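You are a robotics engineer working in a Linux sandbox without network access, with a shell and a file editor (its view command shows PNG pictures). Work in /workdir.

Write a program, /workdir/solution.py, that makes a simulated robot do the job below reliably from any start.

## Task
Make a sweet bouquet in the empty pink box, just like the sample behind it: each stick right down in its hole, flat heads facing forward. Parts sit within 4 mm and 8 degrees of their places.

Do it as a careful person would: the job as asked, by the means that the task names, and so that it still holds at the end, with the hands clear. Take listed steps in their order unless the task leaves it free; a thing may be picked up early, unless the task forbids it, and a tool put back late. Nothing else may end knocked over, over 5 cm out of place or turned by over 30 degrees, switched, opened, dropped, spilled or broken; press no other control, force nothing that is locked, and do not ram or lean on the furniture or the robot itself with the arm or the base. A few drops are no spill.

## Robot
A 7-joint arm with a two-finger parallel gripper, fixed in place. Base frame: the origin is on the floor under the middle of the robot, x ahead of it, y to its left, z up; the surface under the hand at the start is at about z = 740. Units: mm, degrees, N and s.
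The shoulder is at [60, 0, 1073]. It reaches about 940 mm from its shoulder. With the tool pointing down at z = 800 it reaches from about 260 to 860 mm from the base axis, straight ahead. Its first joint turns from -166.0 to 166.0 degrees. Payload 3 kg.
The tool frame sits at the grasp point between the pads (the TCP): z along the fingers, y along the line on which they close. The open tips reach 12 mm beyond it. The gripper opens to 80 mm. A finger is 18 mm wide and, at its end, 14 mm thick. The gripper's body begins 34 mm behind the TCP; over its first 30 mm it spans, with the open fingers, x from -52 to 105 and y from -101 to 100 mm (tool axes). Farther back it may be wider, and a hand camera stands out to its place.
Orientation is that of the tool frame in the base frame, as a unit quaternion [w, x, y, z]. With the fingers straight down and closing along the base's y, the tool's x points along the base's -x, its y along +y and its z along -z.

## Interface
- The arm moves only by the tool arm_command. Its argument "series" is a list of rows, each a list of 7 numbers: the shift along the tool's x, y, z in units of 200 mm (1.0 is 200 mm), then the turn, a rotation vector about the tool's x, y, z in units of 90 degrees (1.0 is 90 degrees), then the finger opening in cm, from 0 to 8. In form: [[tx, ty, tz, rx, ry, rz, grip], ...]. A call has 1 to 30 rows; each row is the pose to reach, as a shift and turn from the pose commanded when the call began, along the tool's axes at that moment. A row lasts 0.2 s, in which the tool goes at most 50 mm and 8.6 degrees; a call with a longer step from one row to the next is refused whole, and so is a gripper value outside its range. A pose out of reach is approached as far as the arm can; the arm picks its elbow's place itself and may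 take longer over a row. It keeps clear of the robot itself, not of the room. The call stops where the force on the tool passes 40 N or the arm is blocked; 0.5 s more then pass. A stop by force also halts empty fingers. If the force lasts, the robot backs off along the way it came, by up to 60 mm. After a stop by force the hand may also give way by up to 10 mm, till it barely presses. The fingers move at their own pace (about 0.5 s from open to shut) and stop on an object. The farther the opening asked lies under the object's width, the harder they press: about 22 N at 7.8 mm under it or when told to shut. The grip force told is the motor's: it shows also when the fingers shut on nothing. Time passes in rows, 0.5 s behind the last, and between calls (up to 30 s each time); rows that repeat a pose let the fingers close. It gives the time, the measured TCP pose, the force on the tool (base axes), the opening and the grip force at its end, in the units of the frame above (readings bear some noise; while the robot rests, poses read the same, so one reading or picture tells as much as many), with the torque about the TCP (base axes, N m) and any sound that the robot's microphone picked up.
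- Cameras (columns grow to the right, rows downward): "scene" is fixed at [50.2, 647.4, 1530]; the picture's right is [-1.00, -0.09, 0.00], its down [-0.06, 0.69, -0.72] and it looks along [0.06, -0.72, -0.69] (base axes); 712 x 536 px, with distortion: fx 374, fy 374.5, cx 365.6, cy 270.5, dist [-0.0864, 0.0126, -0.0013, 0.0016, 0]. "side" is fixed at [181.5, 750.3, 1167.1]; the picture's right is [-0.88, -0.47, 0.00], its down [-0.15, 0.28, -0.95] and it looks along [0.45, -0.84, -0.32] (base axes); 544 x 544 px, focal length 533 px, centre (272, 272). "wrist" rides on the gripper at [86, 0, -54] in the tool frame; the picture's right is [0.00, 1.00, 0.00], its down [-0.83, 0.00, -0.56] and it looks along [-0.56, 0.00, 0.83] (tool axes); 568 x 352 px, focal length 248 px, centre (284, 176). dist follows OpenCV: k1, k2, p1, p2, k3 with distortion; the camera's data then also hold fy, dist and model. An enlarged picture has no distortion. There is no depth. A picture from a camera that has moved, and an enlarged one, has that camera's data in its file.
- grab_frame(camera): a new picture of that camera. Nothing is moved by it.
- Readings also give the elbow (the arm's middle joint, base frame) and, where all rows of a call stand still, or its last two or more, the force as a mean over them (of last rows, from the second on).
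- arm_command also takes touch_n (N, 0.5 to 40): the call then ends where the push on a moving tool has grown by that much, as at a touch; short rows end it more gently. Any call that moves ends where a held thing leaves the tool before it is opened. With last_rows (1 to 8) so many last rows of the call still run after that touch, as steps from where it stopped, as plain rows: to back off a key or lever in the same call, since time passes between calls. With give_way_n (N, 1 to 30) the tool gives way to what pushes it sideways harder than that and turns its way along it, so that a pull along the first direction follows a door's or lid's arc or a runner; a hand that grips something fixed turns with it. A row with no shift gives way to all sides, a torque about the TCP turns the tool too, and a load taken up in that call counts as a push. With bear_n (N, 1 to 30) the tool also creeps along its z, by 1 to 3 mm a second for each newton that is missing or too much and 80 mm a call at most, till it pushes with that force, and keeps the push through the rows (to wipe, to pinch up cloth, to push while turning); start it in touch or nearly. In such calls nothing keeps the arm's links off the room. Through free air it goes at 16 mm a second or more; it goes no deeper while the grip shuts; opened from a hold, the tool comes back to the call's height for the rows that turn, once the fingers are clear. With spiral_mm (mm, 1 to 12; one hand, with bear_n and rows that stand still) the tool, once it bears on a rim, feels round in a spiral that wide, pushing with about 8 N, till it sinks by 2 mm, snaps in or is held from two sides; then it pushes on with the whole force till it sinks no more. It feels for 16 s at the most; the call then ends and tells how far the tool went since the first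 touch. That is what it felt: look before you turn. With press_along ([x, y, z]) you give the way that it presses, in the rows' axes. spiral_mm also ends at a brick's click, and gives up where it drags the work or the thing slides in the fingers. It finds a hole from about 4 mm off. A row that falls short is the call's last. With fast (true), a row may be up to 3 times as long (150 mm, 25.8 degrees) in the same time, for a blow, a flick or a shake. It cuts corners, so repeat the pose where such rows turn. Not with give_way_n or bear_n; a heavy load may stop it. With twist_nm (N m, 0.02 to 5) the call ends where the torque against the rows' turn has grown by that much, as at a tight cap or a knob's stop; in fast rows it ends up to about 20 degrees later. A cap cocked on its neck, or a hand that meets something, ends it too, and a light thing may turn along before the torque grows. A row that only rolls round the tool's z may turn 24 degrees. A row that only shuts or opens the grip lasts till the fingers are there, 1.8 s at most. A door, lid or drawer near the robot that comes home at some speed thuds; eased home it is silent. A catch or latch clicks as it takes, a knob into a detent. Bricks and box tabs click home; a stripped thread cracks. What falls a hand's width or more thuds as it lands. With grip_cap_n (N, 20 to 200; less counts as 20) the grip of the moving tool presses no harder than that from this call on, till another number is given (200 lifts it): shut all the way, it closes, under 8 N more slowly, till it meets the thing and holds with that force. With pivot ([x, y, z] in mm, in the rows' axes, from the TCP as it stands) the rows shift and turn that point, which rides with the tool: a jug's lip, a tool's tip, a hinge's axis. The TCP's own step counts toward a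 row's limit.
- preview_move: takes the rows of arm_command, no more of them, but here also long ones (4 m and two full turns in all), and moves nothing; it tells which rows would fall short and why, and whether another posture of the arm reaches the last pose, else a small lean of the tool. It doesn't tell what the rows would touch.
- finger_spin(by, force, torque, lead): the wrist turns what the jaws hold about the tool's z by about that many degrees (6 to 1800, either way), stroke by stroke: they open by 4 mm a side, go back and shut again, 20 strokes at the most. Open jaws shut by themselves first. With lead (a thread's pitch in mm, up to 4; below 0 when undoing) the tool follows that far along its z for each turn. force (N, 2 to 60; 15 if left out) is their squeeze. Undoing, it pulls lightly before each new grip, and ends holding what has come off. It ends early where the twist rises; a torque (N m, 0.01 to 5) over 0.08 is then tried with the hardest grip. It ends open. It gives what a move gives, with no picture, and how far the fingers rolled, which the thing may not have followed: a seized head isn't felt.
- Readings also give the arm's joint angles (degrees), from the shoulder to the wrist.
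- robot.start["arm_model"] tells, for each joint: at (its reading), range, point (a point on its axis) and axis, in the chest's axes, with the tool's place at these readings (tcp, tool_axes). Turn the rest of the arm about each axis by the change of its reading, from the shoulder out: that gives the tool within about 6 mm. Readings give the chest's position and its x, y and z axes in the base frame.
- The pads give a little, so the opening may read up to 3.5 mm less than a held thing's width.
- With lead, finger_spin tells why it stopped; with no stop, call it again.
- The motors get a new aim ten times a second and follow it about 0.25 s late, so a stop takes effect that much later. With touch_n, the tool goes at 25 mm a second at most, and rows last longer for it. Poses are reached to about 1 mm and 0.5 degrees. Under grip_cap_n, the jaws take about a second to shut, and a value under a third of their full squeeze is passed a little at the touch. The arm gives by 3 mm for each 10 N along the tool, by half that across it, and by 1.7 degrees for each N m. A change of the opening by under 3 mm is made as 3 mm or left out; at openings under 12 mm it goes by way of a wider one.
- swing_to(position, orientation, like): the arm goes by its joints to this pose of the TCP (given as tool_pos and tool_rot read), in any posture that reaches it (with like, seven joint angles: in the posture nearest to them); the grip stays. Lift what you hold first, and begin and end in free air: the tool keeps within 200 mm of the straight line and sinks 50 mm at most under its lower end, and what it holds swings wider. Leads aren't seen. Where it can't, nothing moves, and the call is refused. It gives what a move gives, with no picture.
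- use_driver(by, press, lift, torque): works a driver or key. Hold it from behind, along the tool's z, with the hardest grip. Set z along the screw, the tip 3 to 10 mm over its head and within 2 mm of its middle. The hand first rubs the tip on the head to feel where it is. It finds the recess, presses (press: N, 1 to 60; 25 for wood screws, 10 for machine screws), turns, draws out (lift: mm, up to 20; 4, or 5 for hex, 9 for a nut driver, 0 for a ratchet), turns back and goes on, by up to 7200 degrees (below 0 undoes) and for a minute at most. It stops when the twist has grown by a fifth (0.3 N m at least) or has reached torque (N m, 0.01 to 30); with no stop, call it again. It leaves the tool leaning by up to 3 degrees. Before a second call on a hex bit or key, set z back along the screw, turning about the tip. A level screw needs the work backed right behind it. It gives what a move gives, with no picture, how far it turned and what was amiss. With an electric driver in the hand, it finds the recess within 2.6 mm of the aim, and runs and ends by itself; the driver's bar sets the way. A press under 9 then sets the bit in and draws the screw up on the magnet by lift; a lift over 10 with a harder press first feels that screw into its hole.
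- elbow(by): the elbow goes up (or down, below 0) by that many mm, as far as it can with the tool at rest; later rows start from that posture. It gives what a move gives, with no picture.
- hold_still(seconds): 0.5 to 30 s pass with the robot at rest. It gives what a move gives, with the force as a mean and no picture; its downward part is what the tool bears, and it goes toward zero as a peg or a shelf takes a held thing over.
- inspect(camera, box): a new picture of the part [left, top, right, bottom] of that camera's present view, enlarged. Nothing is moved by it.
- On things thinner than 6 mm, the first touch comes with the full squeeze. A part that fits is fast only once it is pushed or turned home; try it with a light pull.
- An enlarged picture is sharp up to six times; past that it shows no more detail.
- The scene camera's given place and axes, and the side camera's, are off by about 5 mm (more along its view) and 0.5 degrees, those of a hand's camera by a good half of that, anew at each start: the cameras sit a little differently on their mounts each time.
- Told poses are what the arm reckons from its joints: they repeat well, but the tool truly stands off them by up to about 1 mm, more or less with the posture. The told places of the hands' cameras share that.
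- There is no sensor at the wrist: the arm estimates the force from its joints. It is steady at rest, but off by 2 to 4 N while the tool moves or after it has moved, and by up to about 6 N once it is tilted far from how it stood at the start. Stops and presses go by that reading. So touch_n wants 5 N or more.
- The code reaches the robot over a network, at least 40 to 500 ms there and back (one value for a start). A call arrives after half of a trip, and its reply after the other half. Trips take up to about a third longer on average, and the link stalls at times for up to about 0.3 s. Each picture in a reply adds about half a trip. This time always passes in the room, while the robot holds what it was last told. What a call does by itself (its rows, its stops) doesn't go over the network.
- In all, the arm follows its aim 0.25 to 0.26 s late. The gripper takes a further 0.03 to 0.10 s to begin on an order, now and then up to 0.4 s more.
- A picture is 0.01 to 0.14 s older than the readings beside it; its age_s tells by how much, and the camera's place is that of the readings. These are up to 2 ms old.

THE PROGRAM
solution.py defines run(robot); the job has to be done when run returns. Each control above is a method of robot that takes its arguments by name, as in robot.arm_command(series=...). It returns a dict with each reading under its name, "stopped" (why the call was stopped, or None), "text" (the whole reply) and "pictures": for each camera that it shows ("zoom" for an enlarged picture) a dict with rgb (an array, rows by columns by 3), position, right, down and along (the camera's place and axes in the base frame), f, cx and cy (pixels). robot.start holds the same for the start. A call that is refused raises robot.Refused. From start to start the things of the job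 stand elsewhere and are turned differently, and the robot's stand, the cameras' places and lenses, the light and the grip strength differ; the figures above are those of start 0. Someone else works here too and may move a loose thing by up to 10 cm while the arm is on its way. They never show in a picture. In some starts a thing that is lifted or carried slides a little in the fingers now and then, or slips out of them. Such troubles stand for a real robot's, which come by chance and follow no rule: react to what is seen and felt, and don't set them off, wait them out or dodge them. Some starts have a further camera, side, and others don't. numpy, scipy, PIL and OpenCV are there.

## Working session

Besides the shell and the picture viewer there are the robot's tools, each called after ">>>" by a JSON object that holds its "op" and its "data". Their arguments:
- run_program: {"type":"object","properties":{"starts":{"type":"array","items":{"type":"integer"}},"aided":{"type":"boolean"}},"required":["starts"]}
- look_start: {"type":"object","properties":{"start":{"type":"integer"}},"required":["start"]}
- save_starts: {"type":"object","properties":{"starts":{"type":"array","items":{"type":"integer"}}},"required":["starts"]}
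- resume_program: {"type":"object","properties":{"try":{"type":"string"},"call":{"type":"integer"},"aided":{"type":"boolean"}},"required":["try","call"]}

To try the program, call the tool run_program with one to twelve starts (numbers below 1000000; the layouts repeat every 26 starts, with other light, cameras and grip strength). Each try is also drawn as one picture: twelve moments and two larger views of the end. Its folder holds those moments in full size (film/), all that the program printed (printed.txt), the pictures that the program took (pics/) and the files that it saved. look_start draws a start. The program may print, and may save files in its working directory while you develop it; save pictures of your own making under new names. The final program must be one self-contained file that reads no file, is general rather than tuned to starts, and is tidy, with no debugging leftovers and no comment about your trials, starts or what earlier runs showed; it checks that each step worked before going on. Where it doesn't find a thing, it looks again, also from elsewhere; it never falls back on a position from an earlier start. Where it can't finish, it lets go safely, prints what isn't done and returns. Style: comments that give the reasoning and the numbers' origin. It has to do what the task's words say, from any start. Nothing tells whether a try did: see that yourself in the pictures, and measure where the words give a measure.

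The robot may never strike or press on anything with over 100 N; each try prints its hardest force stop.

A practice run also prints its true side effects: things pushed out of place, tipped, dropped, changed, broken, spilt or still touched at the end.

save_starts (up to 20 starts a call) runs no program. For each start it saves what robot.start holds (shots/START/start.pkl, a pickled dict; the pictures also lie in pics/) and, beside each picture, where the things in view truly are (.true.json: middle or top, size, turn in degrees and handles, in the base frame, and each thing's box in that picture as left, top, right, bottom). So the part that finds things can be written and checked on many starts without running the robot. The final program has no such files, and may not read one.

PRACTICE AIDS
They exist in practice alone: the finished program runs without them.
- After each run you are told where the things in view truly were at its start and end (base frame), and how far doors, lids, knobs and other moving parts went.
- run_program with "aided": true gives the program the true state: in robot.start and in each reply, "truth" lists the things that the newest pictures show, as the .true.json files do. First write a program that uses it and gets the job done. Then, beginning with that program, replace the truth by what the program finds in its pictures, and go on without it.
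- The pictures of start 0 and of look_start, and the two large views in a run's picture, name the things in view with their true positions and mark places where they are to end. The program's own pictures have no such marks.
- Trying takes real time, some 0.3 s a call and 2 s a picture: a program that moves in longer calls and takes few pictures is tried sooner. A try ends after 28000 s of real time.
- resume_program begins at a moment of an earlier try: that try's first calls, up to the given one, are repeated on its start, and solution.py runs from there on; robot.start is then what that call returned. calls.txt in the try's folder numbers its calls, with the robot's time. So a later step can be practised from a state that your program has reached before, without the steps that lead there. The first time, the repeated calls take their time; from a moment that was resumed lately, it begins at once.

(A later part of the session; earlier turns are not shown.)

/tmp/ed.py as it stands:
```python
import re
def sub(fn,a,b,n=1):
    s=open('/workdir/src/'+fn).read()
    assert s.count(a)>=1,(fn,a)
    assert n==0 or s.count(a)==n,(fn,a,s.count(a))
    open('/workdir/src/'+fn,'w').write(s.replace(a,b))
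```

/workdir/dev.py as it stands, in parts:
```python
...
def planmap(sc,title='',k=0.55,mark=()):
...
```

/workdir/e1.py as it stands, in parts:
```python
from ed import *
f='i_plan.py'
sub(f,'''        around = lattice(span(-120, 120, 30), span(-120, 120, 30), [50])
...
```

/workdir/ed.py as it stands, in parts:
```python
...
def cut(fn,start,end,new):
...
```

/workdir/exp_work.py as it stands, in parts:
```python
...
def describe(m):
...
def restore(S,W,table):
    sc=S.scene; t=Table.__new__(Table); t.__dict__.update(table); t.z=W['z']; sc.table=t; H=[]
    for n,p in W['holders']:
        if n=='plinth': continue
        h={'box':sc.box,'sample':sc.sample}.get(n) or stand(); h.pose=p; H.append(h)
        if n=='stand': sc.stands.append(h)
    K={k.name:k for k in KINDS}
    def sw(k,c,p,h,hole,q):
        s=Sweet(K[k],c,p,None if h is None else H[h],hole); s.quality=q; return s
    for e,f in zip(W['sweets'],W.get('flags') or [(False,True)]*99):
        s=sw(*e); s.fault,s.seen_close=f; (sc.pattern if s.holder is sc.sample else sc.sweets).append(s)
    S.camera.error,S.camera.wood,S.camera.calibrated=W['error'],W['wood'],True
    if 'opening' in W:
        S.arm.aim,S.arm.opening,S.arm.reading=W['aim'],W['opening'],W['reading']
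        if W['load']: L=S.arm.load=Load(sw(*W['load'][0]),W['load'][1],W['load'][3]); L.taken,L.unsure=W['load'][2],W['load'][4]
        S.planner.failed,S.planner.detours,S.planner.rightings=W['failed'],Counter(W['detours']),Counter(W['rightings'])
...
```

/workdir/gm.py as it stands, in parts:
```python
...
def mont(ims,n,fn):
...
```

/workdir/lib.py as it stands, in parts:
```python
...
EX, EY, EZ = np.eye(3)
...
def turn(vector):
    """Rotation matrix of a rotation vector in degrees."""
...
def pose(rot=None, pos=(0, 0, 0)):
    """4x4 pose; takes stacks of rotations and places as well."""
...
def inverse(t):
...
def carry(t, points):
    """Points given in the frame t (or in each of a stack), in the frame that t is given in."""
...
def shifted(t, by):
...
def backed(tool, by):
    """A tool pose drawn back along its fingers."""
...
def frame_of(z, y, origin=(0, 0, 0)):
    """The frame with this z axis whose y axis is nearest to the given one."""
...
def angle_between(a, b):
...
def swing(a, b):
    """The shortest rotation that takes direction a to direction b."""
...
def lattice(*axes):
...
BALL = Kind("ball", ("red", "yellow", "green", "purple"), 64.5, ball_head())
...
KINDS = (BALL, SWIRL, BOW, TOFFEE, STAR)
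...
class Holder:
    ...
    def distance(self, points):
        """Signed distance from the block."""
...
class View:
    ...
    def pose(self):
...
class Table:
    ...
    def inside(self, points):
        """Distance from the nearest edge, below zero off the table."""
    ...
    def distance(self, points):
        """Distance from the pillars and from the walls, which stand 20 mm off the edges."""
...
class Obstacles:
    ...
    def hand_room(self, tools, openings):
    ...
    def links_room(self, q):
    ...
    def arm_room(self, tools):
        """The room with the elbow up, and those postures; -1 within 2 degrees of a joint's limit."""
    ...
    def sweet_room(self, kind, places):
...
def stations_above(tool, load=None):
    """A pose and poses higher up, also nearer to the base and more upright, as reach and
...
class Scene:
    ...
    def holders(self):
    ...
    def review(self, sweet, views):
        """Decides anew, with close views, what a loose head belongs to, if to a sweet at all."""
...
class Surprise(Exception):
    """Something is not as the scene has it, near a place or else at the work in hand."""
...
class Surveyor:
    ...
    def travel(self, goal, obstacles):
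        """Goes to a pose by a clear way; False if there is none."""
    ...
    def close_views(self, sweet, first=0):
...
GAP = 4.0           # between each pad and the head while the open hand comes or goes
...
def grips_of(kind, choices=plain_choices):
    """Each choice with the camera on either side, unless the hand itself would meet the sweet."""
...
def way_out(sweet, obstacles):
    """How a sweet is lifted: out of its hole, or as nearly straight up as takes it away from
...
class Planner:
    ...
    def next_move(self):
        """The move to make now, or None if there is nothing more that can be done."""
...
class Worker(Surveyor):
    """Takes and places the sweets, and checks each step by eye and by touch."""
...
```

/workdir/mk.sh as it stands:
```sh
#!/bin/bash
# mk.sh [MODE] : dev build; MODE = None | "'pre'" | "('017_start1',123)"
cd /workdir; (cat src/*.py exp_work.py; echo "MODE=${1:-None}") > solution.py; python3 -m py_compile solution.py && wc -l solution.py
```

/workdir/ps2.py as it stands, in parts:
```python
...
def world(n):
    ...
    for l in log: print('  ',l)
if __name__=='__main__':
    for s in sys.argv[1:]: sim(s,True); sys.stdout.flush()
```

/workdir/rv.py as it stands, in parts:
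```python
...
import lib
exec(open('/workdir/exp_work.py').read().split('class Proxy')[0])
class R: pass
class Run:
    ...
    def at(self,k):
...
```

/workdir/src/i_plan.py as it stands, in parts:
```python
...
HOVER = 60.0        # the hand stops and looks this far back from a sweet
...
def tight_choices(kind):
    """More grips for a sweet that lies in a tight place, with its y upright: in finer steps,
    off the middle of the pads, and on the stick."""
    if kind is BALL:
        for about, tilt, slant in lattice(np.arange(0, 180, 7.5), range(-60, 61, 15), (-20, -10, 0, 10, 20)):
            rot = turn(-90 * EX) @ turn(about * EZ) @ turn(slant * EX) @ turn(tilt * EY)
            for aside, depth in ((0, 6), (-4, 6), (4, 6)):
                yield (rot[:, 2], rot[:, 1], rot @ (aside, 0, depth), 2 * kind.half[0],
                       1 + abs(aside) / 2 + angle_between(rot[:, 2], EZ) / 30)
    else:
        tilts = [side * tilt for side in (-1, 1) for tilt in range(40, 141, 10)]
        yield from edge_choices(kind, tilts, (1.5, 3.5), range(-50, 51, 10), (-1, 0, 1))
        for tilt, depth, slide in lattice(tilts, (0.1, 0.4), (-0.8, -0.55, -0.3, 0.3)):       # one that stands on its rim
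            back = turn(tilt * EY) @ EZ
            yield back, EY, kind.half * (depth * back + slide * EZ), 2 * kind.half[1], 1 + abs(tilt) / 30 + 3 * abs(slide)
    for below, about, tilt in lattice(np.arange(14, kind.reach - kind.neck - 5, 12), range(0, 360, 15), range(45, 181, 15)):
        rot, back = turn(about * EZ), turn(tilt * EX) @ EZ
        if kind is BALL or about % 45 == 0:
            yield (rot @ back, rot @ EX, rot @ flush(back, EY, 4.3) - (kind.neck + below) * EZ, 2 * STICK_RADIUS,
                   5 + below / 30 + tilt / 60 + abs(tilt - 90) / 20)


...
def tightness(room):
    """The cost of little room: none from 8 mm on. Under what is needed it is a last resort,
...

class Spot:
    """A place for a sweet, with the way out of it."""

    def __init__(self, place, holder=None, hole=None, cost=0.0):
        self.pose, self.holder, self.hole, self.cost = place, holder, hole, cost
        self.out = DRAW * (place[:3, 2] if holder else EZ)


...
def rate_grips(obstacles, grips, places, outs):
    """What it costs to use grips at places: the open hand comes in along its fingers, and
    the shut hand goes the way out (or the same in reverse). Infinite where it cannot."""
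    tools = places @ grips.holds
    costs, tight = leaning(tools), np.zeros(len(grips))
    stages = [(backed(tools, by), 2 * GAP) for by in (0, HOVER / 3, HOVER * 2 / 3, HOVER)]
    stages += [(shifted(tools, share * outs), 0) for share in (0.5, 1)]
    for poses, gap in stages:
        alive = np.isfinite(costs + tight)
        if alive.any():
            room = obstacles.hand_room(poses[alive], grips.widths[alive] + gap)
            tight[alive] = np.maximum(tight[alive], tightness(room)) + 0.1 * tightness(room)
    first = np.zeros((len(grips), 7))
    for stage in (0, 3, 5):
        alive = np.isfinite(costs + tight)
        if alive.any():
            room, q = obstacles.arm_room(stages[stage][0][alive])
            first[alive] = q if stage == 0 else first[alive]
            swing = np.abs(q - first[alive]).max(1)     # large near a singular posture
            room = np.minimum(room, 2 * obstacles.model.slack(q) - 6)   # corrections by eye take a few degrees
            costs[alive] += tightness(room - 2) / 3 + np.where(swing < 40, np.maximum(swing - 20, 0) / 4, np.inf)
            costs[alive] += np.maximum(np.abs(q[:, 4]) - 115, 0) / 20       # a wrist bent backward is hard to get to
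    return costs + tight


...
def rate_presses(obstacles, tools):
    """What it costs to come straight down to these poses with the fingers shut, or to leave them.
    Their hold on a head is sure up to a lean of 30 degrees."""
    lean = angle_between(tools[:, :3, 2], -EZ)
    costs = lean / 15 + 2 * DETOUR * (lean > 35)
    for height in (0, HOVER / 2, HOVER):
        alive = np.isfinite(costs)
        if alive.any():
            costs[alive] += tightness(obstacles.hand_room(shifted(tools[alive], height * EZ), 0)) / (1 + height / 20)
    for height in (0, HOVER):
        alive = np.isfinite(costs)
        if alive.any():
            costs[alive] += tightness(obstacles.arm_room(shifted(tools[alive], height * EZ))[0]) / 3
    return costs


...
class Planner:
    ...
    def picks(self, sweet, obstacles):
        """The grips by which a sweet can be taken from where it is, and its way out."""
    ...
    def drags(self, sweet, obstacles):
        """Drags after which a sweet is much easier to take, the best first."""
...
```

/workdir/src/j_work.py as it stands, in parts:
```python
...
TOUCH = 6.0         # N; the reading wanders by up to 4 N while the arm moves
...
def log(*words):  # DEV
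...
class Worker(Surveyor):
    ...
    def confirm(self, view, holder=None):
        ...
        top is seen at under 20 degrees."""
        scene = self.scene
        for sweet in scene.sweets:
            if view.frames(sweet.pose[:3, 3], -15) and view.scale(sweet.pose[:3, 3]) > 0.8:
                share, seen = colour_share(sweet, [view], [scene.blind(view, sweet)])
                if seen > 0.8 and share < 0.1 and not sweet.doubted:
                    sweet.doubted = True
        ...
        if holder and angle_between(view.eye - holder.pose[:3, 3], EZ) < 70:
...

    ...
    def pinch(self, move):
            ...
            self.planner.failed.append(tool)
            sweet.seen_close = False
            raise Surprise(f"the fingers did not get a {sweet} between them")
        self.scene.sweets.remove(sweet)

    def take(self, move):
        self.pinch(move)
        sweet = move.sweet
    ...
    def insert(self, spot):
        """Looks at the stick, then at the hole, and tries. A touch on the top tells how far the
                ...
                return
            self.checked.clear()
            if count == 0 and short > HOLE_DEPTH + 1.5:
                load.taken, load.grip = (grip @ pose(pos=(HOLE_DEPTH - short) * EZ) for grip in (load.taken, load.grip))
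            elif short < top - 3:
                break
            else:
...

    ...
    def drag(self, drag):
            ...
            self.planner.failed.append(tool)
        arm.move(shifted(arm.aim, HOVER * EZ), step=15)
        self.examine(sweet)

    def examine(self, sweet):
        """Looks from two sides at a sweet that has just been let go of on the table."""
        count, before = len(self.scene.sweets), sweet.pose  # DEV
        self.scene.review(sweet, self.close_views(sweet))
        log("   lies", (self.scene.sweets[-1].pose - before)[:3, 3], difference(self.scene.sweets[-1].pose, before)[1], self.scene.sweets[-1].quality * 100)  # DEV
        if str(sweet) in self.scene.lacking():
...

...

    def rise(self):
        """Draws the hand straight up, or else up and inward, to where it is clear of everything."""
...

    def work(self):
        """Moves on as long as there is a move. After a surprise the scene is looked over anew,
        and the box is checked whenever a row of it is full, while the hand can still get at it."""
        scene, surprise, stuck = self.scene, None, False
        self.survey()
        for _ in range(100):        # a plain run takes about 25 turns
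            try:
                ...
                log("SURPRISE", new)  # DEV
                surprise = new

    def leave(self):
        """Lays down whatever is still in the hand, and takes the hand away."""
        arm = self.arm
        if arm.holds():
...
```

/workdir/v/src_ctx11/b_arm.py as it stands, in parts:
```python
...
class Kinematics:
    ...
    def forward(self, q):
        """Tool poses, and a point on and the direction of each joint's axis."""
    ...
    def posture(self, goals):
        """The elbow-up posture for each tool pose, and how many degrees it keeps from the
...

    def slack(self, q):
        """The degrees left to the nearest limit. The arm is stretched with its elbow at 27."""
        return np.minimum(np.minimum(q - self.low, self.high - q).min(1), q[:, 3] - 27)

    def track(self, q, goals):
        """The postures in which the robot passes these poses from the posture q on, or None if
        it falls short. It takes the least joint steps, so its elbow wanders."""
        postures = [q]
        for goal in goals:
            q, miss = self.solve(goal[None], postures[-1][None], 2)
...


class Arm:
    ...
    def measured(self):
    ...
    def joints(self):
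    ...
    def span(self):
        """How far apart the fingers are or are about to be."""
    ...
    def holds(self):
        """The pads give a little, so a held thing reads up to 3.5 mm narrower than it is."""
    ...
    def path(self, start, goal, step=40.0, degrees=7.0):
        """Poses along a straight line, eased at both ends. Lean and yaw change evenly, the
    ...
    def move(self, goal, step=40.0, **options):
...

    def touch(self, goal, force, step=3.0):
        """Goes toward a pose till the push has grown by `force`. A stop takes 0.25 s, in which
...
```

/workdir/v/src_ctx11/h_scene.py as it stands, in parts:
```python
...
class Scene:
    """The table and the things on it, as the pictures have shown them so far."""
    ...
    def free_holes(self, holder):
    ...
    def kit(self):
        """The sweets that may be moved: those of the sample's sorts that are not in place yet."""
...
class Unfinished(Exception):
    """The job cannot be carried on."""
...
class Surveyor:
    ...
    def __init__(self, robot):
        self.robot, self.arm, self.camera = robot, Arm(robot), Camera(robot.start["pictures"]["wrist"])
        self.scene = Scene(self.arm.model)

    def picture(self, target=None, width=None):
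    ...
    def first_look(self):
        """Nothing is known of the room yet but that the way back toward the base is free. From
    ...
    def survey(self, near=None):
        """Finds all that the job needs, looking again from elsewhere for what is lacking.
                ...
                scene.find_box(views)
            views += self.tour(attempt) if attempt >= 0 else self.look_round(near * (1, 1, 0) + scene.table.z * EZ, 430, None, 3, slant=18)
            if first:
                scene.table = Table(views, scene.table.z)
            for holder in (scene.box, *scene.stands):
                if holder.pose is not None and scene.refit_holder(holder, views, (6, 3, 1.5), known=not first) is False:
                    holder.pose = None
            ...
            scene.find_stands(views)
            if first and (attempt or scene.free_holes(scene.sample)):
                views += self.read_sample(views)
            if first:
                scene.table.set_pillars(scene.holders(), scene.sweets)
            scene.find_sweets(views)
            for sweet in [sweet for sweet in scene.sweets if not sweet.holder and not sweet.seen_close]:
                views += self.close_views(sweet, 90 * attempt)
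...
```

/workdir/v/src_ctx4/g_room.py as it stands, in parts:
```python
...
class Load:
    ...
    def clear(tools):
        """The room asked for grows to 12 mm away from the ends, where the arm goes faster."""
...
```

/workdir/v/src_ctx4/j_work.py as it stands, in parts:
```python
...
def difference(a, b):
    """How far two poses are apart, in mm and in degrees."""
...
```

```bash
cd /workdir && cat > t.py <<'E'
from ed import *
f='b_arm.py'
cut(f,'    def slack(self, q):','    def track','''    def slack(self, q):
        """The degrees left to the nearest limit. The arm is stretched with its elbow at 27 and may
        jam beyond that; there the reach that is left counts, a millimetre as a degree and a half.
        For arm parts of 327 and 393 mm, that reach is 178 mm times one less the cosine."""
        bend = q[:, 3] - 27
        stretch = np.minimum(bend, 1 + 1.5 * 178 * (1 - np.cos(np.radians(bend))))
        return np.minimum(np.minimum(q - self.low, self.high - q).min(1), stretch)

''')
sub(f,'''    def touch(self, goal, force, step=3.0):''','''    def swing(self, goal, posture):
        x, y, z, w = Rotation.from_matrix(goal[:3, :3]).as_quat().tolist()
        self.reading = self.robot.swing_to(position=goal[:3, 3].tolist(), orientation=[w, x, y, z], like=posture.tolist())
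        self.aim = self.measured()

    def touch(self, goal, force, step=3.0):''')
f='i_plan.py'
sub(f,'''            costs[alive] += tightness(obstacles.arm_room(shifted(tools[alive], height * EZ))[0]) / 3
''','''            costs[alive] += strain(obstacles, shifted(tools[alive], height * EZ))[0]
''')
sub(f,'''            room, q = obstacles.arm_room(stages[stage][0][alive])
''','''            cost, q = strain(obstacles, stages[stage][0][alive])
''')
cut(f,'''            room = np.minimum(room, 2 * obstacles.model.slack(q) - 6)''','''    return costs + tight''','''            costs[alive] += cost + np.where(swing < 40, np.maximum(swing - 20, 0) / 4, np.inf)
''')
sub(f,'''class Spot:''','''def strain(obstacles, tools):
    """What the arm's postures for these poses cost, and the postures. Corrections by eye take
    a few degrees, and a wrist that is bent backward is hard to get to."""
    room, q = obstacles.arm_room(tools)
    room = np.minimum(room, 2 * obstacles.model.slack(q) - 6)
    return tightness(room - 2) / 3 + np.maximum(np.abs(q[:, 4]) - 115, 0) / 20, q


class Spot:''')
f='j_work.py'
cut(f,'    def rise(self):','    def work(self):','''    def unjam(self, stations, obstacles):
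        """An arm at a joint's limit cannot follow a line. It goes by its joints instead, to the
        nearest station that takes it no closer to anything; failing that, it feels its way back."""
        arm, model = self.arm, self.arm.model
        for goal in sorted(stations, key=lambda goal: difference(goal, arm.aim)[0]):
            (posture,), (slack,) = model.posture(goal[None])
            q = arm.joints() + span(0, 1, 0.02)[:, None] * (posture - arm.joints())
            tools = model.forward(q)[0]
            tools = tools @ inverse(tools[0]) @ arm.aim
            room = np.minimum(obstacles.links_room(q), obstacles.hand_room(tools, arm.span()))
            if arm.load:
                room = np.minimum(room, obstacles.sweet_room(arm.load.sweet.kind, tools @ arm.load.grip))
            if slack > 10 and room.min() > min(room[0], 12) - 2:
                arm.swing(goal, posture)
                return
        arm.touch(backed(arm.aim, HOVER), 2 * TOUCH)

    def rise(self):
        """Draws the hand straight up, or else up and inward, to where it is clear of everything."""
        arm, obstacles = self.arm, self.scene.obstacles()
        if arm.load and not arm.holds():
            arm.load = None
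        for _ in range(3):
            stations = stations_above(arm.aim)
            free = arm.model.slack(arm.joints()[None])[0] > 1
            if free and any(self.travel(tool, obstacles) for tool in stations[stations[:, 2, 3] >= 1000]):
                return
            log("   unjam", arm.joints())  # DEV
            self.unjam(stations[1:], obstacles)

''')
sub(f,'''        arm.move(shifted(arm.aim, HOVER * EZ), step=15)
        self.examine(sweet)
''','''        arm.move(shifted(arm.aim, HOVER * EZ), step=15)
        self.examine(sweet)
''')
sub(f,'''        self.scene.review(sweet, self.close_views(sweet))
''','''        sweet.seen_close = False
        views = self.close_views(sweet)
        if not views:
            raise Surprise(f"the camera found no way to a {sweet}")
        self.scene.review(sweet, views)
''')
E
python3 t.py; sed -n '/^def fit_holder/,/^def /p' src/e_find.py; grep -n "views\[0\]\|for view in views\])\|vstack\|concatenate" src/[def]_*.py | cut -c1-170; python3 - <<'E'
import sys; sys.path.insert(0,'/workdir')
from rv import *
m=Run('037_start169',False).at(9).arm.model; p=m.points; print(np.linalg.norm(p[3]-p[1]),np.linalg.norm(p[5]-p[3]))
E
```

```text
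def fit_holder(holder, views, reaches=(4, 2, 1.5), free=None, calibrate=False, known=False):
    """Refines a block's pose by its rims, and with `calibrate` its height and the camera's
    mount too. Gives the share of the rims in view that then lie within 0.6 mm, or within
    2.5 mm as long as the mount is only told; None if too little is in view to tell. It is the
    share of the worse direction, since a block that has slid still fits along the slide. One
    that is `known` stays where it was as far as the views leave that open."""
    camera, share = views[0].camera, 0.0
    tolerance = 0.6 if calibrate or camera.calibrated else 2.5
    for reach in reaches:
        holes = [] if reach > 4 else range(len(holder.holes)) if free is None else free
        found, faces, counts = zip(*[holder_edges(holder, view, reach, list(holes)) for view in views])
        faces, counts = np.vstack(faces), sum(counts)
        if len(faces) < 25:
            return 0.0 if counts.sum() > 70 else None

        def moved(x):
            place = holder.pose @ pose(turn(x[2] * EZ), (x[0], x[1], x[5] if calibrate else 0))
            return place, camera.error @ pose(turn(x[9:]), x[6:9]) if calibrate else camera.error

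        def misses(x):
            """x[3] and x[4] take up what blur adds to the top and to the holes all round."""
            place, error = moved(x)
            return np.concatenate([
                (((view.project(carry(place, points), view.told @ error) - pixels) * normals).sum(1)
                 + np.where(is_hole, x[4], x[3])) / view.scale(place[:3, 3])
                for view, (points, pixels, normals, is_hole) in zip(views, found)])

        weights = np.array([0.01, 0.01, 0.01, 1, 1, 0.1, 0.02, 0.02, 0.02, 0.1, 0.1, 0.1])[:12 if calibrate else 5]
        if known:
            weights[:3] = 0.3, 0.3, 1
        fit = least_squares(lambda x: np.r_[misses(x), weights * x], 0 * weights, loss="cauchy", f_scale=reach / 5)
        share = ((faces[np.abs(misses(fit.x)) < tolerance].sum(0) + 3) / (counts + 3)).min()
        holder.pose, camera.error = moved(fit.x)
    return share
src/d_view.py:104:        return unit(np.concatenate([flat, np.ones_like(flat[..., :1])], -1) @ self.pose[:3, :3].T)
src/e_find.py:189:    camera, share = views[0].camera, 0.0
src/e_find.py:193:        found, faces, counts = zip(*[holder_edges(holder, view, reach, list(holes)) for view in views])
src/e_find.py:194:        faces, counts = np.vstack(faces), sum(counts)
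src/e_find.py:205:            return np.concatenate([
src/f_sweets.py:38:    for view, blind in zip(views, blinds or [view.hidden for view in views]):
src/f_sweets.py:76:    return [np.vstack(column) for column in zip(*found)]
src/f_sweets.py:134:            found = [np.vstack([column] + 4 * [row]) for column, row in zip(found, tip)]
src/f_sweets.py:151:        return np.concatenate([[]] + [
326.5798524097896 392.8174130559896
```

```bash
cd /workdir && cat > t.py <<'E'
from ed import *
f='h_scene.py'
sub(f,'''        self.scene = Scene(self.arm.model)
''','''        self.scene, self.surveyed = Scene(self.arm.model), False
''')
sub(f,'''        scene = self.scene
        first = scene.table is None
        views = self.first_look() if first else []
        for attempt in range(0 if near is None else -1, 4):
''','''        scene, first = self.scene, not self.surveyed
        views = self.first_look() if first else []
        for attempt in range(0 if first or near is None else -1, 4):
''')
sub(f,'''slant=18)
            if first:
''','''slant=18)
            if not views:
                continue
            if first:
''')
sub(f,'''scene.free_holes(scene.sample)):
                return
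        if scene.box.pose is None or not scene.pattern:
            raise Unfinished("the empty box or the sample was not found")
''','''scene.free_holes(scene.sample)):
                break
        if scene.box.pose is None or not scene.pattern:
            raise Unfinished("the empty box or the sample was not found")
        self.surveyed = True
''')
f='j_work.py'
sub(f,'''        scene, surprise, stuck = self.scene, None, False
        self.survey()
''','''        scene, surprise, stuck = self.scene, Surprise("nothing has been seen yet"), False
''')
sub(f,'''                    self.checked.clear()
                    self.rise()
                    self.survey(place)
''','''                    self.checked.clear()
                    if scene.table:
                        self.rise()
                    self.survey(place)
''')
sub(f,'''                surprise = new
''','''                surprise = new
            except (ValueError, IndexError, self.robot.Refused) as error:    # a fit that came to nothing, or a refused move
                log("SURPRISE Error", __import__("traceback").format_exc())  # DEV
                surprise = Surprise(str(error))
''')
s=open('exp_work.py').read().replace("    S.camera.error,S.camera.wood,S.camera.calibrated=","    S.surveyed=True; S.camera.error,S.camera.wood,S.camera.calibrated="); open('exp_work.py','w').write(s)
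E
python3 t.py; cat > t.py <<'E'
from rv import *
S=Run('037_start158',False).at(7); P=S.planner; sc=S.scene
s=[s for s in sc.kit() if s.kind is BALL][0]; ob=sc.obstacles([s]); print(carry(inverse(sc.box.pose),[s.pose[:3,3],carry(s.pose,BALL.tip)]),way_out(s,ob),s.pose[:3,1])
def more(kind):
    for about, tilt, slant in lattice(np.arange(0, 180, 3.75), range(-60, 61, 10), (-20, -10,-5, 0,5, 10, 20)):
        rot = turn(-90 * EX) @ turn(about * EZ) @ turn(slant * EX) @ turn(tilt * EY)
        for aside, depth in ((0, 6), (-4, 6), (4, 6),(-6,6),(6,6),(0,9),(-4,9),(4,9),(6,9),(-6,9)):
            yield (rot[:, 2], rot[:, 1], rot @ (aside, 0, depth), 2 * kind.half[0], abs(aside)*100+depth)
for g in (grips_of(BALL,tight_choices),grips_of(BALL,more)):
    T=s.pose@g.holds; hand=np.min([ob.hand_room(backed(T,by),g.widths+2*GAP) for by in (0,20,40,60)],0)
    for j in np.argsort(-hand)[:4]: print(hand[j].round(1),g.costs[j],g.widths[j],T[j,:3,1],T[j,:3,2])
print({c:hand[g.costs==c].max().round(1) for c in np.unique(g.costs)})
E
python3 t.py
```

```text
[[-27.2  80.1 -31.4]
 [ 35.3  68.6 -42.4]] [ 0.  0. 52.] [0.1 0.1 1. ]
-1.0 3.013132105063326 27.105862564531755 [-0.  -1.  -0.2] [ 0.6  0.2 -0.8]
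-1.1 6.030272555327633 27.105862564531755 [-0.2  0.9 -0.3] [ 0.2 -0.3 -0.9]
-1.2 5.08733140323754 27.105862564531755 [ 0.1 -1.  -0. ] [ 0.6  0.1 -0.8]
-1.2 5.752150925795604 27.105862564531755 [-0.2  1.  -0.1] [ 0.2 -0.1 -1. ]
6.4 609 27.105862564531755 [-0.  1.  0.] [ 0.2  0.  -1. ]
5.7 609 27.105862564531755 [ 0. -1. -0.] [ 0.4  0.  -0.9]
5.4 409 27.105862564531755 [0.3 0.9 0.2] [ 0.2  0.1 -1. ]
5.2 609 27.105862564531755 [0.3 0.9 0.2] [ 0.2  0.1 -1. ]
{np.int64(6): np.float64(-0.6), np.int64(9): np.float64(4.4), np.int64(406): np.float64(0.5), np.int64(409): np.float64(5.4), np.int64(606): np.float64(3.4), np.int64(609): np.float64(6.4)}
```

```bash
cd /workdir && python3 - <<'E'
from ed import *
sub('i_plan.py','''            for aside, depth in ((0, 6), (-4, 6), (4, 6)):
                yield (rot[:, 2], rot[:, 1], rot @ (aside, 0, depth), 2 * kind.half[0],
                       1 + abs(aside) / 2 + angle_between(rot[:, 2], EZ) / 30)''','''            for aside, depth in itertools.product((0, -4.5, 4.5), (6, 9)):
                yield (rot[:, 2], rot[:, 1], rot @ (aside, 0, depth), 2 * kind.half[0],
                       depth - 5 + abs(aside) / 2 + angle_between(rot[:, 2], EZ) / 30)''')
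E
cat > tight.py <<'E'
"""tight.py KIND N : a sweet dropped tight against something, on a bare scene: is there a pick or a drag?"""
from ps2 import *
def drop(sc,s,rng,gap=3):
    ob=sc.obstacles([s]); B=s.kind.body; pitch=np.degrees(np.arcsin((s.kind.half[1]-2)/s.kind.reach))
    while True:
        xy=sc.box.pose[:2,3]+rng.uniform(-420,420,2)
        p=pose(turn(rng.uniform(0,360)*EZ)@turn(-pitch*EY)@frame_of(EX,EZ)[:3,:3],(*xy,sc.table.z+s.kind.half[1]+.3)); pts=carry(p,B[:,:3])
        if np.linalg.norm(xy-(60,0))>830 or sc.table.inside(p[:3,3])<75: continue
        d=min((h.distance(pts)-B[:,3]).min() for h in sc.holders())
        if 0<d<gap and sc.table.distance(pts).min()>0 and (s.kind is not BALL or min(h.distance(p[:3,3]) for h in sc.holders())<16): return p
if __name__=='__main__':
    kind={k.name:k for k in KINDS}[sys.argv[1]]; ims=[]; res=Counter()
    for seed in range(int(sys.argv[2])):
        rng=np.random.default_rng(seed); P=world(seed%26); sc=P.scene
        s=next(s for s in sc.kit() if s.kind is kind); sc.sweets=[o for o in sc.sweets if o.colour=='purple']+[s]; s.holder=s.hole=None; s.pose=drop(sc,s,rng)
        ob=sc.obstacles([s]); c=P.picks(s,ob)[0].costs.min(initial=np.inf)
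        r='pick' if c<20 else 'drag' if P.drags(s,ob) else 'hard' if np.isfinite(c) else 'none'; res[r]+=1
        if r=='none': ims.append(planmap(sc,str(seed),.42,[s])[30:270]); cv2.putText(ims[-1],str(seed),(5,230),0,.7,(0,0,0),2)
    print(sys.argv[1],dict(res))
    if ims: mont(ims[:9],3,f'v/t_{sys.argv[1]}.png')
E
python3 -c "import dev"; (DEV_NOBUILD=1 timeout 560 python3 tight.py ball 60 & DEV_NOBUILD=1 timeout 560 python3 tight.py swirl 50; wait)
```

```text
swirl {'pick': 39, 'drag': 11}
ball {'pick': 55, 'none': 5}
```

```bash
cd /workdir && (DEV_NOBUILD=1 timeout 560 python3 tight.py bow 60 & (DEV_NOBUILD=1 timeout 280 python3 tight.py toffee 50; DEV_NOBUILD=1 timeout 280 python3 tight.py star 50); wait)
```

```text
toffee {'pick': 47, 'drag': 3}
star {'drag': 15, 'pick': 34, 'none': 1}
bow {'drag': 35, 'pick': 22, 'hard': 1, 'none': 2}
```

```bash
cd /workdir && python3 -c "
import cv2,numpy as np
a=[cv2.imread(f'v/t_{k}.png') for k in ('ball','bow','star')]
w=a[0].shape[1]//3; a[1][:,2*w:]=a[2][:,:w]
cv2.imwrite('v/a.png',np.vstack(a[:2]))"
```

```text
(no output)
```

View /workdir/v/a.png

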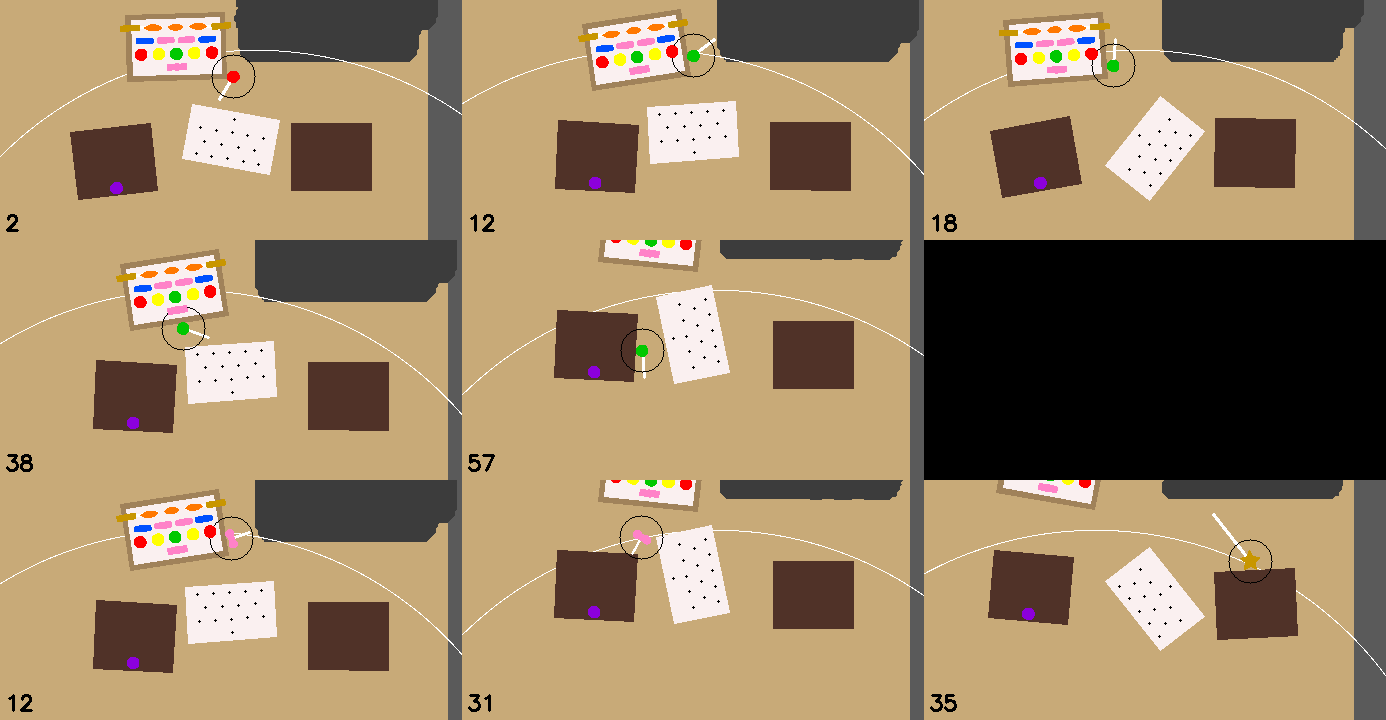

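```bash
cd /workdir
./lg.sh 037_start159 037_start163 037_start177 | grep -B1 SURPRISE | cut -c1-170; cat > t.py <<'E'
from rv import *
R_=Run('037_start158',False)
for k in (7,24):
    P=R_.at(k).planner; print(describe(P.next_move()))
print([s['calls'] for s in Run('037_start169',False).states][-2:])
E
python3 t.py; ./mk.sh "('037_start169',262)"
```

```text
#16 pic 86 plan 15s blue swirl loose->table None stick tilt 105 lean 15,15 cost 38.7 | 
     SURPRISE a blue swirl did not come up (stopped in row 3: the held thing left the tool; the commanded pose is now the measured one)
--
#17 pic 95 plan 15s blue swirl loose->table None stick tilt 105 lean 15,15 cost 43.8 | 
     SURPRISE a blue swirl did not come up (stopped in row 3: the held thing left the tool; the commanded pose is now the measured one)
--
#8 pic 66 plan 8s red ball loose->table None ball tilt 90 lean 3,0 cost 20.4 | 
     SURPRISE the fingers did not get a red ball between them
--
#11 pic 80 plan 8s orange toffee stand7->stand 2 face tilt 0 lean 2,0 cost 6.0 | 
     SURPRISE a orange toffee did not come up (stopped in row 6: the held thing left the tool; the commanded pose is now the measured one)
--
#13 pic 88 plan 6s yellow ball loose->table None stick tilt 75 lean 9,21 cost 46.1 | 
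     SURPRISE the arm was stopped on its way (stopped in row 6: the held thing left the tool; the commanded pose is now the measured one)
--
#1 pic 39 plan 17s gold star stand2->stand 0 face tilt 0 lean 2,0 cost 9.0 | 42.4 29.8 30.0 29.9 30.0 29.7 29.7 29.7 29.7 30.0 29.8 29.8 29.7 29.7
     SURPRISE a gold star did not go into its hole
--
#14 pic 91 plan 8s pink swirl loose->stand 6 edge tilt 61 lean 30,61 cost 15.0 | 
     SURPRISE the arm was stopped on its way (stopped in row 5: the held thing left the tool; the commanded pose is now the measured one)
--
#18 pic 111 plan 2s blue swirl stand7->box 9 face tilt 0 lean 0,12 cost 0.0 | 
     SURPRISE a blue swirl did not come up (stopped in row 6: the held thing left the tool; the commanded pose is now the measured one)
--
#24 pic 138 plan 3s orange toffee stand2->box 13 face tilt 30 lean 30,21 cost 1.0 | 
     SURPRISE the arm was stopped on its way (stopped in row 6: the held thing left the tool; the commanded pose is now the measured one)
yellow ball loose->table None ball tilt 71 lean 24,31 cost 42.5
orange toffee box11->stand 0 face tilt 0 lean 10,0 cost 6.0
[253, 262]
2887 solution.py
```

>>> {"op": "run_program", "data": {"starts": [169,158], "aided": true}}

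```text
start 169: the program ran to its end; ended at 118 s after 5 calls; force stops 0; side effects: none; picture: runs/038_start169/film.png
truly, at the start (base frame, mm): bouquet box middle [633.0, -122.0, 762.0], turned -113.0 degrees; ball lollipop middle [542.0, 216.0, 785.0], turned -90.0 degrees; ball lollipop middle [544.0, 68.0, 785.0], turned -90.0 degrees; swirl lollipop middle [580.0, 330.0, 746.0], turned -61.0 degrees; bow pick middle [605.0, 142.0, 774.0], turned -90.0 degrees; swirl lollipop middle [606.0, 68.0, 806.0], turned -90.0 degrees; toffee pick middle [665.0, 215.0, 831.0], turned -90.0 degrees; star pick middle [665.0, 140.0, 828.0], turned -90.0 degrees; toffee pick middle [665.0, 68.0, 831.0], turned -90.0 degrees; ball lollipop middle [542.0, -296.0, 785.0], turned -91.0 degrees; ball lollipop middle [541.0, -370.0, 785.0], turned -91.0 degrees; ball lollipop middle [384.0, -378.0, 753.0], turned -87.0 degrees; swirl lollipop middle [698.0, -339.0, 774.0], turned 31.0 degrees; swirl lollipop middle [651.0, -541.0, 746.0], turned 106.0 degrees; star pick middle [665.0, -299.0, 828.0], turned -91.0 degrees; toffee pick middle [761.0, -364.0, 747.0], turned 6.0 degrees
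truly, at the end (base frame, mm): bouquet box middle [633.0, -122.0, 762.0], turned -113.0 degrees; ball lollipop middle [542.0, 216.0, 785.0], turned -90.0 degrees; ball lollipop middle [544.0, 68.0, 785.0], turned -90.0 degrees; swirl lollipop middle [580.0, 330.0, 746.0], turned -61.0 degrees; bow pick middle [605.0, 142.0, 774.0], turned -90.0 degrees; swirl lollipop middle [606.0, 68.0, 806.0], turned -90.0 degrees; toffee pick middle [665.0, 215.0, 831.0], turned -90.0 degrees; star pick middle [665.0, 140.0, 828.0], turned -90.0 degrees; toffee pick middle [665.0, 68.0, 831.0], turned -90.0 degrees; ball lollipop middle [542.0, -296.0, 785.0], turned -91.0 degrees; ball lollipop middle [541.0, -370.0, 785.0], turned -91.0 degrees; ball lollipop middle [384.0, -378.0, 753.0], turned -87.0 degrees; swirl lollipop middle [698.0, -339.0, 774.0], turned 31.0 degrees; swirl lollipop middle [651.0, -541.0, 746.0], turned 106.0 degrees; star pick middle [665.0, -299.0, 828.0], turned -91.0 degrees; toffee pick middle [761.0, -364.0, 747.0], turned 6.0 degrees
t 728 MB 164 pics 0 steps 3 surprises 0 unfilled [0, 6, 7, 8, 9, 10, 11, 12, 13, 14] TRUE worst [245.6  81.3  61. ] ['5:118.0/0', '3:196.0/0', '2:173.2/0', '14:79.0/22', '4:157.0/0', '1:154.0/0', '13:227.8/-61', '9:173.1/-36', '10:202.7/23', '11:169.0/23', '12:209.2/23', '0:245.6/23', '6:151.9/23', '8:203.5/-36', '7:183.4/23'] Not done: the gold star for hole 14 is not in its place.

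start 158: the program ran to its end; ended at 118 s after 5 calls; force stops 0; side effects: none; picture: runs/038_start158/film.png
truly, at the start (base frame, mm): bouquet box middle [646.0, 58.0, 762.0], turned 79.0 degrees; ball lollipop middle [523.0, 403.0, 785.0], turned -84.0 degrees; ball lollipop middle [541.0, 256.0, 785.0], turned -84.0 degrees; swirl lollipop middle [667.0, 488.0, 746.0], turned 72.0 degrees; bow pick middle [594.0, 337.0, 774.0], turned -83.0 degrees; swirl lollipop middle [602.0, 263.0, 806.0], turned -84.0 degrees; toffee pick middle [552.0, 322.0, 810.0], turned 117.0 degrees; star pick middle [654.0, 342.0, 828.0], turned -84.0 degrees; toffee pick middle [690.0, 245.0, 747.0], turned 121.0 degrees; ball lollipop middle [542.0, -108.0, 785.0], turned -90.0 degrees; ball lollipop middle [542.0, -182.0, 785.0], turned -90.0 degrees; ball lollipop middle [417.0, -237.0, 749.0], turned -10.0 degrees; swirl lollipop middle [606.0, -108.0, 806.0], turned -90.0 degrees; swirl lollipop middle [606.0, -256.0, 806.0], turned -90.0 degrees; star pick middle [665.0, -109.0, 828.0], turned -90.0 degrees; toffee pick middle [709.0, -354.0, 747.0], turned 127.0 degrees
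truly, at the end (base frame, mm): bouquet box middle [646.0, 58.0, 762.0], turned 79.0 degrees; ball lollipop middle [523.0, 403.0, 785.0], turned -84.0 degrees; ball lollipop middle [541.0, 256.0, 785.0], turned -84.0 degrees; swirl lollipop middle [667.0, 488.0, 746.0], turned 72.0 degrees; bow pick middle [594.0, 337.0, 774.0], turned -83.0 degrees; swirl lollipop middle [602.0, 263.0, 806.0], turned -84.0 degrees; toffee pick middle [552.0, 322.0, 810.0], turned 117.0 degrees; star pick middle [654.0, 342.0, 828.0], turned -84.0 degrees; toffee pick middle [690.0, 245.0, 747.0], turned 121.0 degrees; ball lollipop middle [542.0, -108.0, 785.0], turned -90.0 degrees; ball lollipop middle [542.0, -182.0, 785.0], turned -90.0 degrees; ball lollipop middle [417.0, -237.0, 749.0], turned -10.0 degrees; swirl lollipop middle [606.0, -108.0, 806.0], turned -90.0 degrees; swirl lollipop middle [606.0, -256.0, 806.0], turned -90.0 degrees; star pick middle [665.0, -109.0, 828.0], turned -90.0 degrees; toffee pick middle [709.0, -354.0, 747.0], turned 127.0 degrees
t 695 MB 164 pics 0 steps 3 surprises 0 unfilled [0, 6, 7, 8, 9, 10, 11, 12, 13, 14] TRUE worst [265.5  90.   42. ] ['5:116.6/0', '3:194.3/0', '2:188.5/0', '14:66.1/11', '4:155.4/0', '1:170.8/0', '13:265.5/42', '9:103.2/11', '10:230.4/17', '11:188.3/42', '12:225.7/42', '0:260.2/18', '6:173.1/17', '8:147.0/11', '7:191.0/11'] Not done: the gold star for hole 14 is not in its place.
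```

```bash
cd /workdir && head -8 runs/038_start169/log.txt | cut -c1-200; cut -c1-150 runs/038_start169/calls.txt | head; sed -n '/^#1 /,/^#3 /p' runs/037_start177/log.txt | grep -v "stop \|down 29\|down 30"| cut -c1-200;  sed -n '/^#16 /,/^#19 /p' runs/037_start159/log.txt | cut -c1-200
```

```text
   check 3 None [1.  2.3 0.2] 0
   check 1 None [-1.8  0.8 -0.5] 0
   check 5 None [ 2.   1.  -0.9] 0
   check 2 None [-2.3 -0.4 -0.3] 0
   check 4 None [2.3 1.3 0.3] 0
#0 call 263 pic 0 plan 283s
   unjam [-38.   96.7 -29.7   6.1  26.8  68.9  19.9]
   unjam [  2.3 -29.3 -43.9 130.5 -20.8  72.6 -31.3]
1 11.7 s grab_frame
2 47.1 s arm_command
3 57.8 s arm_command
4 88.0 s grab_frame
5 118.3 s grab_frame
#1 call 95 pic 39 plan 17s gold star stand2->stand 0 face tilt 0 lean 2,0 cost 9.0
   holder True [0.1 0.1] 0.1
   sight 88.9 [-0.4  0.2 -0. ] [-0.1  0.2 -0.3]
   shut True 12.1 12.0 [1.4 0.  0. ] [ 0.   0.1 -0.9]
   load True turn [0. 0. 0.] tip [0. 0. 0.] w 12.1 at [40. -0. -0.]
   holder True [0.1 0. ] 0.0
   down 42.4 True [ 2.2 -0.4  0.8]
   load True turn [-0.2 -1.4  0. ] tip [-3.9  0.6 -0. ] w 12.1 at [40. -0. -0.]
   holder True [-0.  -0.1] 0.0
SURPRISE a gold star did not go into its hole
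SURVEY [687.7 325.7 886.1] pics 44 47 29 s lacking [] ['pink swirl [689. 319. 782.] q0.97', 'blue swirl [535. 463. 746.] q0.71', 'yellow ball [622. 172. 754.] q0.77', 'orange toffee [362. 765. 747.] q
      TRUE moved star pick [698.0, 264.0, 1023.0] yaw -89.0 tilt 11 280
#2 call 175 pic 47 plan 2s gold star loose->table None face tilt 1 lean 1,50 cost 23.2
      settle 52.4 42.9
   down 13.2 True [-1.2  0.7  0.9]
      settle 42.9 33.6
   lies [-3.4 -5.9  8.7] 178.8 46.3
      TRUE moved star pick [-116.0, 741.0, 753.0] yaw 60.0 tilt 82 377
#3 call 191 pic 49 plan 18s blue swirl DRAG [85. 31.] lean 0 cost 29.6
#16 call 321 pic 86 plan 15s blue swirl loose->table None stick tilt 105 lean 15,15 cost 38.7
   sight 58.6 [-0.4  0.3 -0. ] [-0.1  0.1  0. ]
   shut True 2.3 4.5 [ 0.7 -0.2  0.7] [0.2 0.3 0.4]
SURPRISE a blue swirl did not come up (stopped in row 3: the held thing left the tool; the commanded pose is now the measured one)
      settle 31.2 24.8
SURVEY [783.4 428.3 746.2] pics 87 92 29 s lacking [] ['orange toffee [814. 281. 747.] q0.91', 'blue swirl [783. 429. 746.] q0.77']
   check 1 100.0 [-2.   0.5 -1. ] 0
   check 4 98.3 [ 2.2 -1.3 -0.1] 0
   check 3 100.0 [1.  2.9 0.4] 0
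   check 5 98.3 [ 1.9  0.6 -0.6] 0
   check 2 100.0 [-2.3 -0.1 -0. ] 0
   check 8 85.0 [3.7 0.1 0.1] -0.1
#17 call 348 pic 95 plan 15s blue swirl loose->table None stick tilt 105 lean 15,15 cost 43.8
   sight 93.5 [ 0.7  0.6 -0. ] [-0.   0.1  0. ]
   shut True 2.3 4.5 [-1.5 -0.1  0.1] [ 0.4 -0.2  0.4]
SURPRISE a blue swirl did not come up (stopped in row 3: the held thing left the tool; the commanded pose is now the measured one)
SURVEY [783.1 429.4 746.2] pics 96 105 42 s lacking [] ['orange toffee [814. 280. 747.] q0.91', 'blue swirl [785. 431. 746.] q0.79']
   check 1 100.0 [-2.2  0.4 -1.2] 0
   check 4 99.2 [ 2.3 -1.4  0. ] 0
   check 3 100.0 [0.9 2.8 0.3] 0
   check 5 99.2 [ 2.   0.5 -0.8] 0
   check 2 99.2 [-2.4 -0.2 -0.1] 0
   check 8 78.3 [ 4.1  0.2 -0.1] -0.0
#18 call 385 pic 108 plan 11s orange toffee loose->stand 2 edge tilt 70 lean 20,70 cost 45.3
      settle 31.4 22.5
   sight 85.0 [ 0.6  2.5 -0. ] [-0.  0. -0.]
   shut True 31.7 33.0 [-0.6  0.9  3.2] [-0.3  0.   0.5]
   holder None [0. 0.] 0.0
   down -2.3 False [-0.3  1.   2.2]
   down -2.4 True [-1.1  0.4  2.6]
   sight 27.5 [-2.5  0.5 -0.4] [0.8 0.7 0. ]
      TRUE moved toffee pick [289.0, 555.0, 831.0] yaw -142.0 tilt 2 124
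#19 call 404 pic 111 plan 4s blue swirl loose->table None stick tilt 105 lean 15,15 cost 48.3
```

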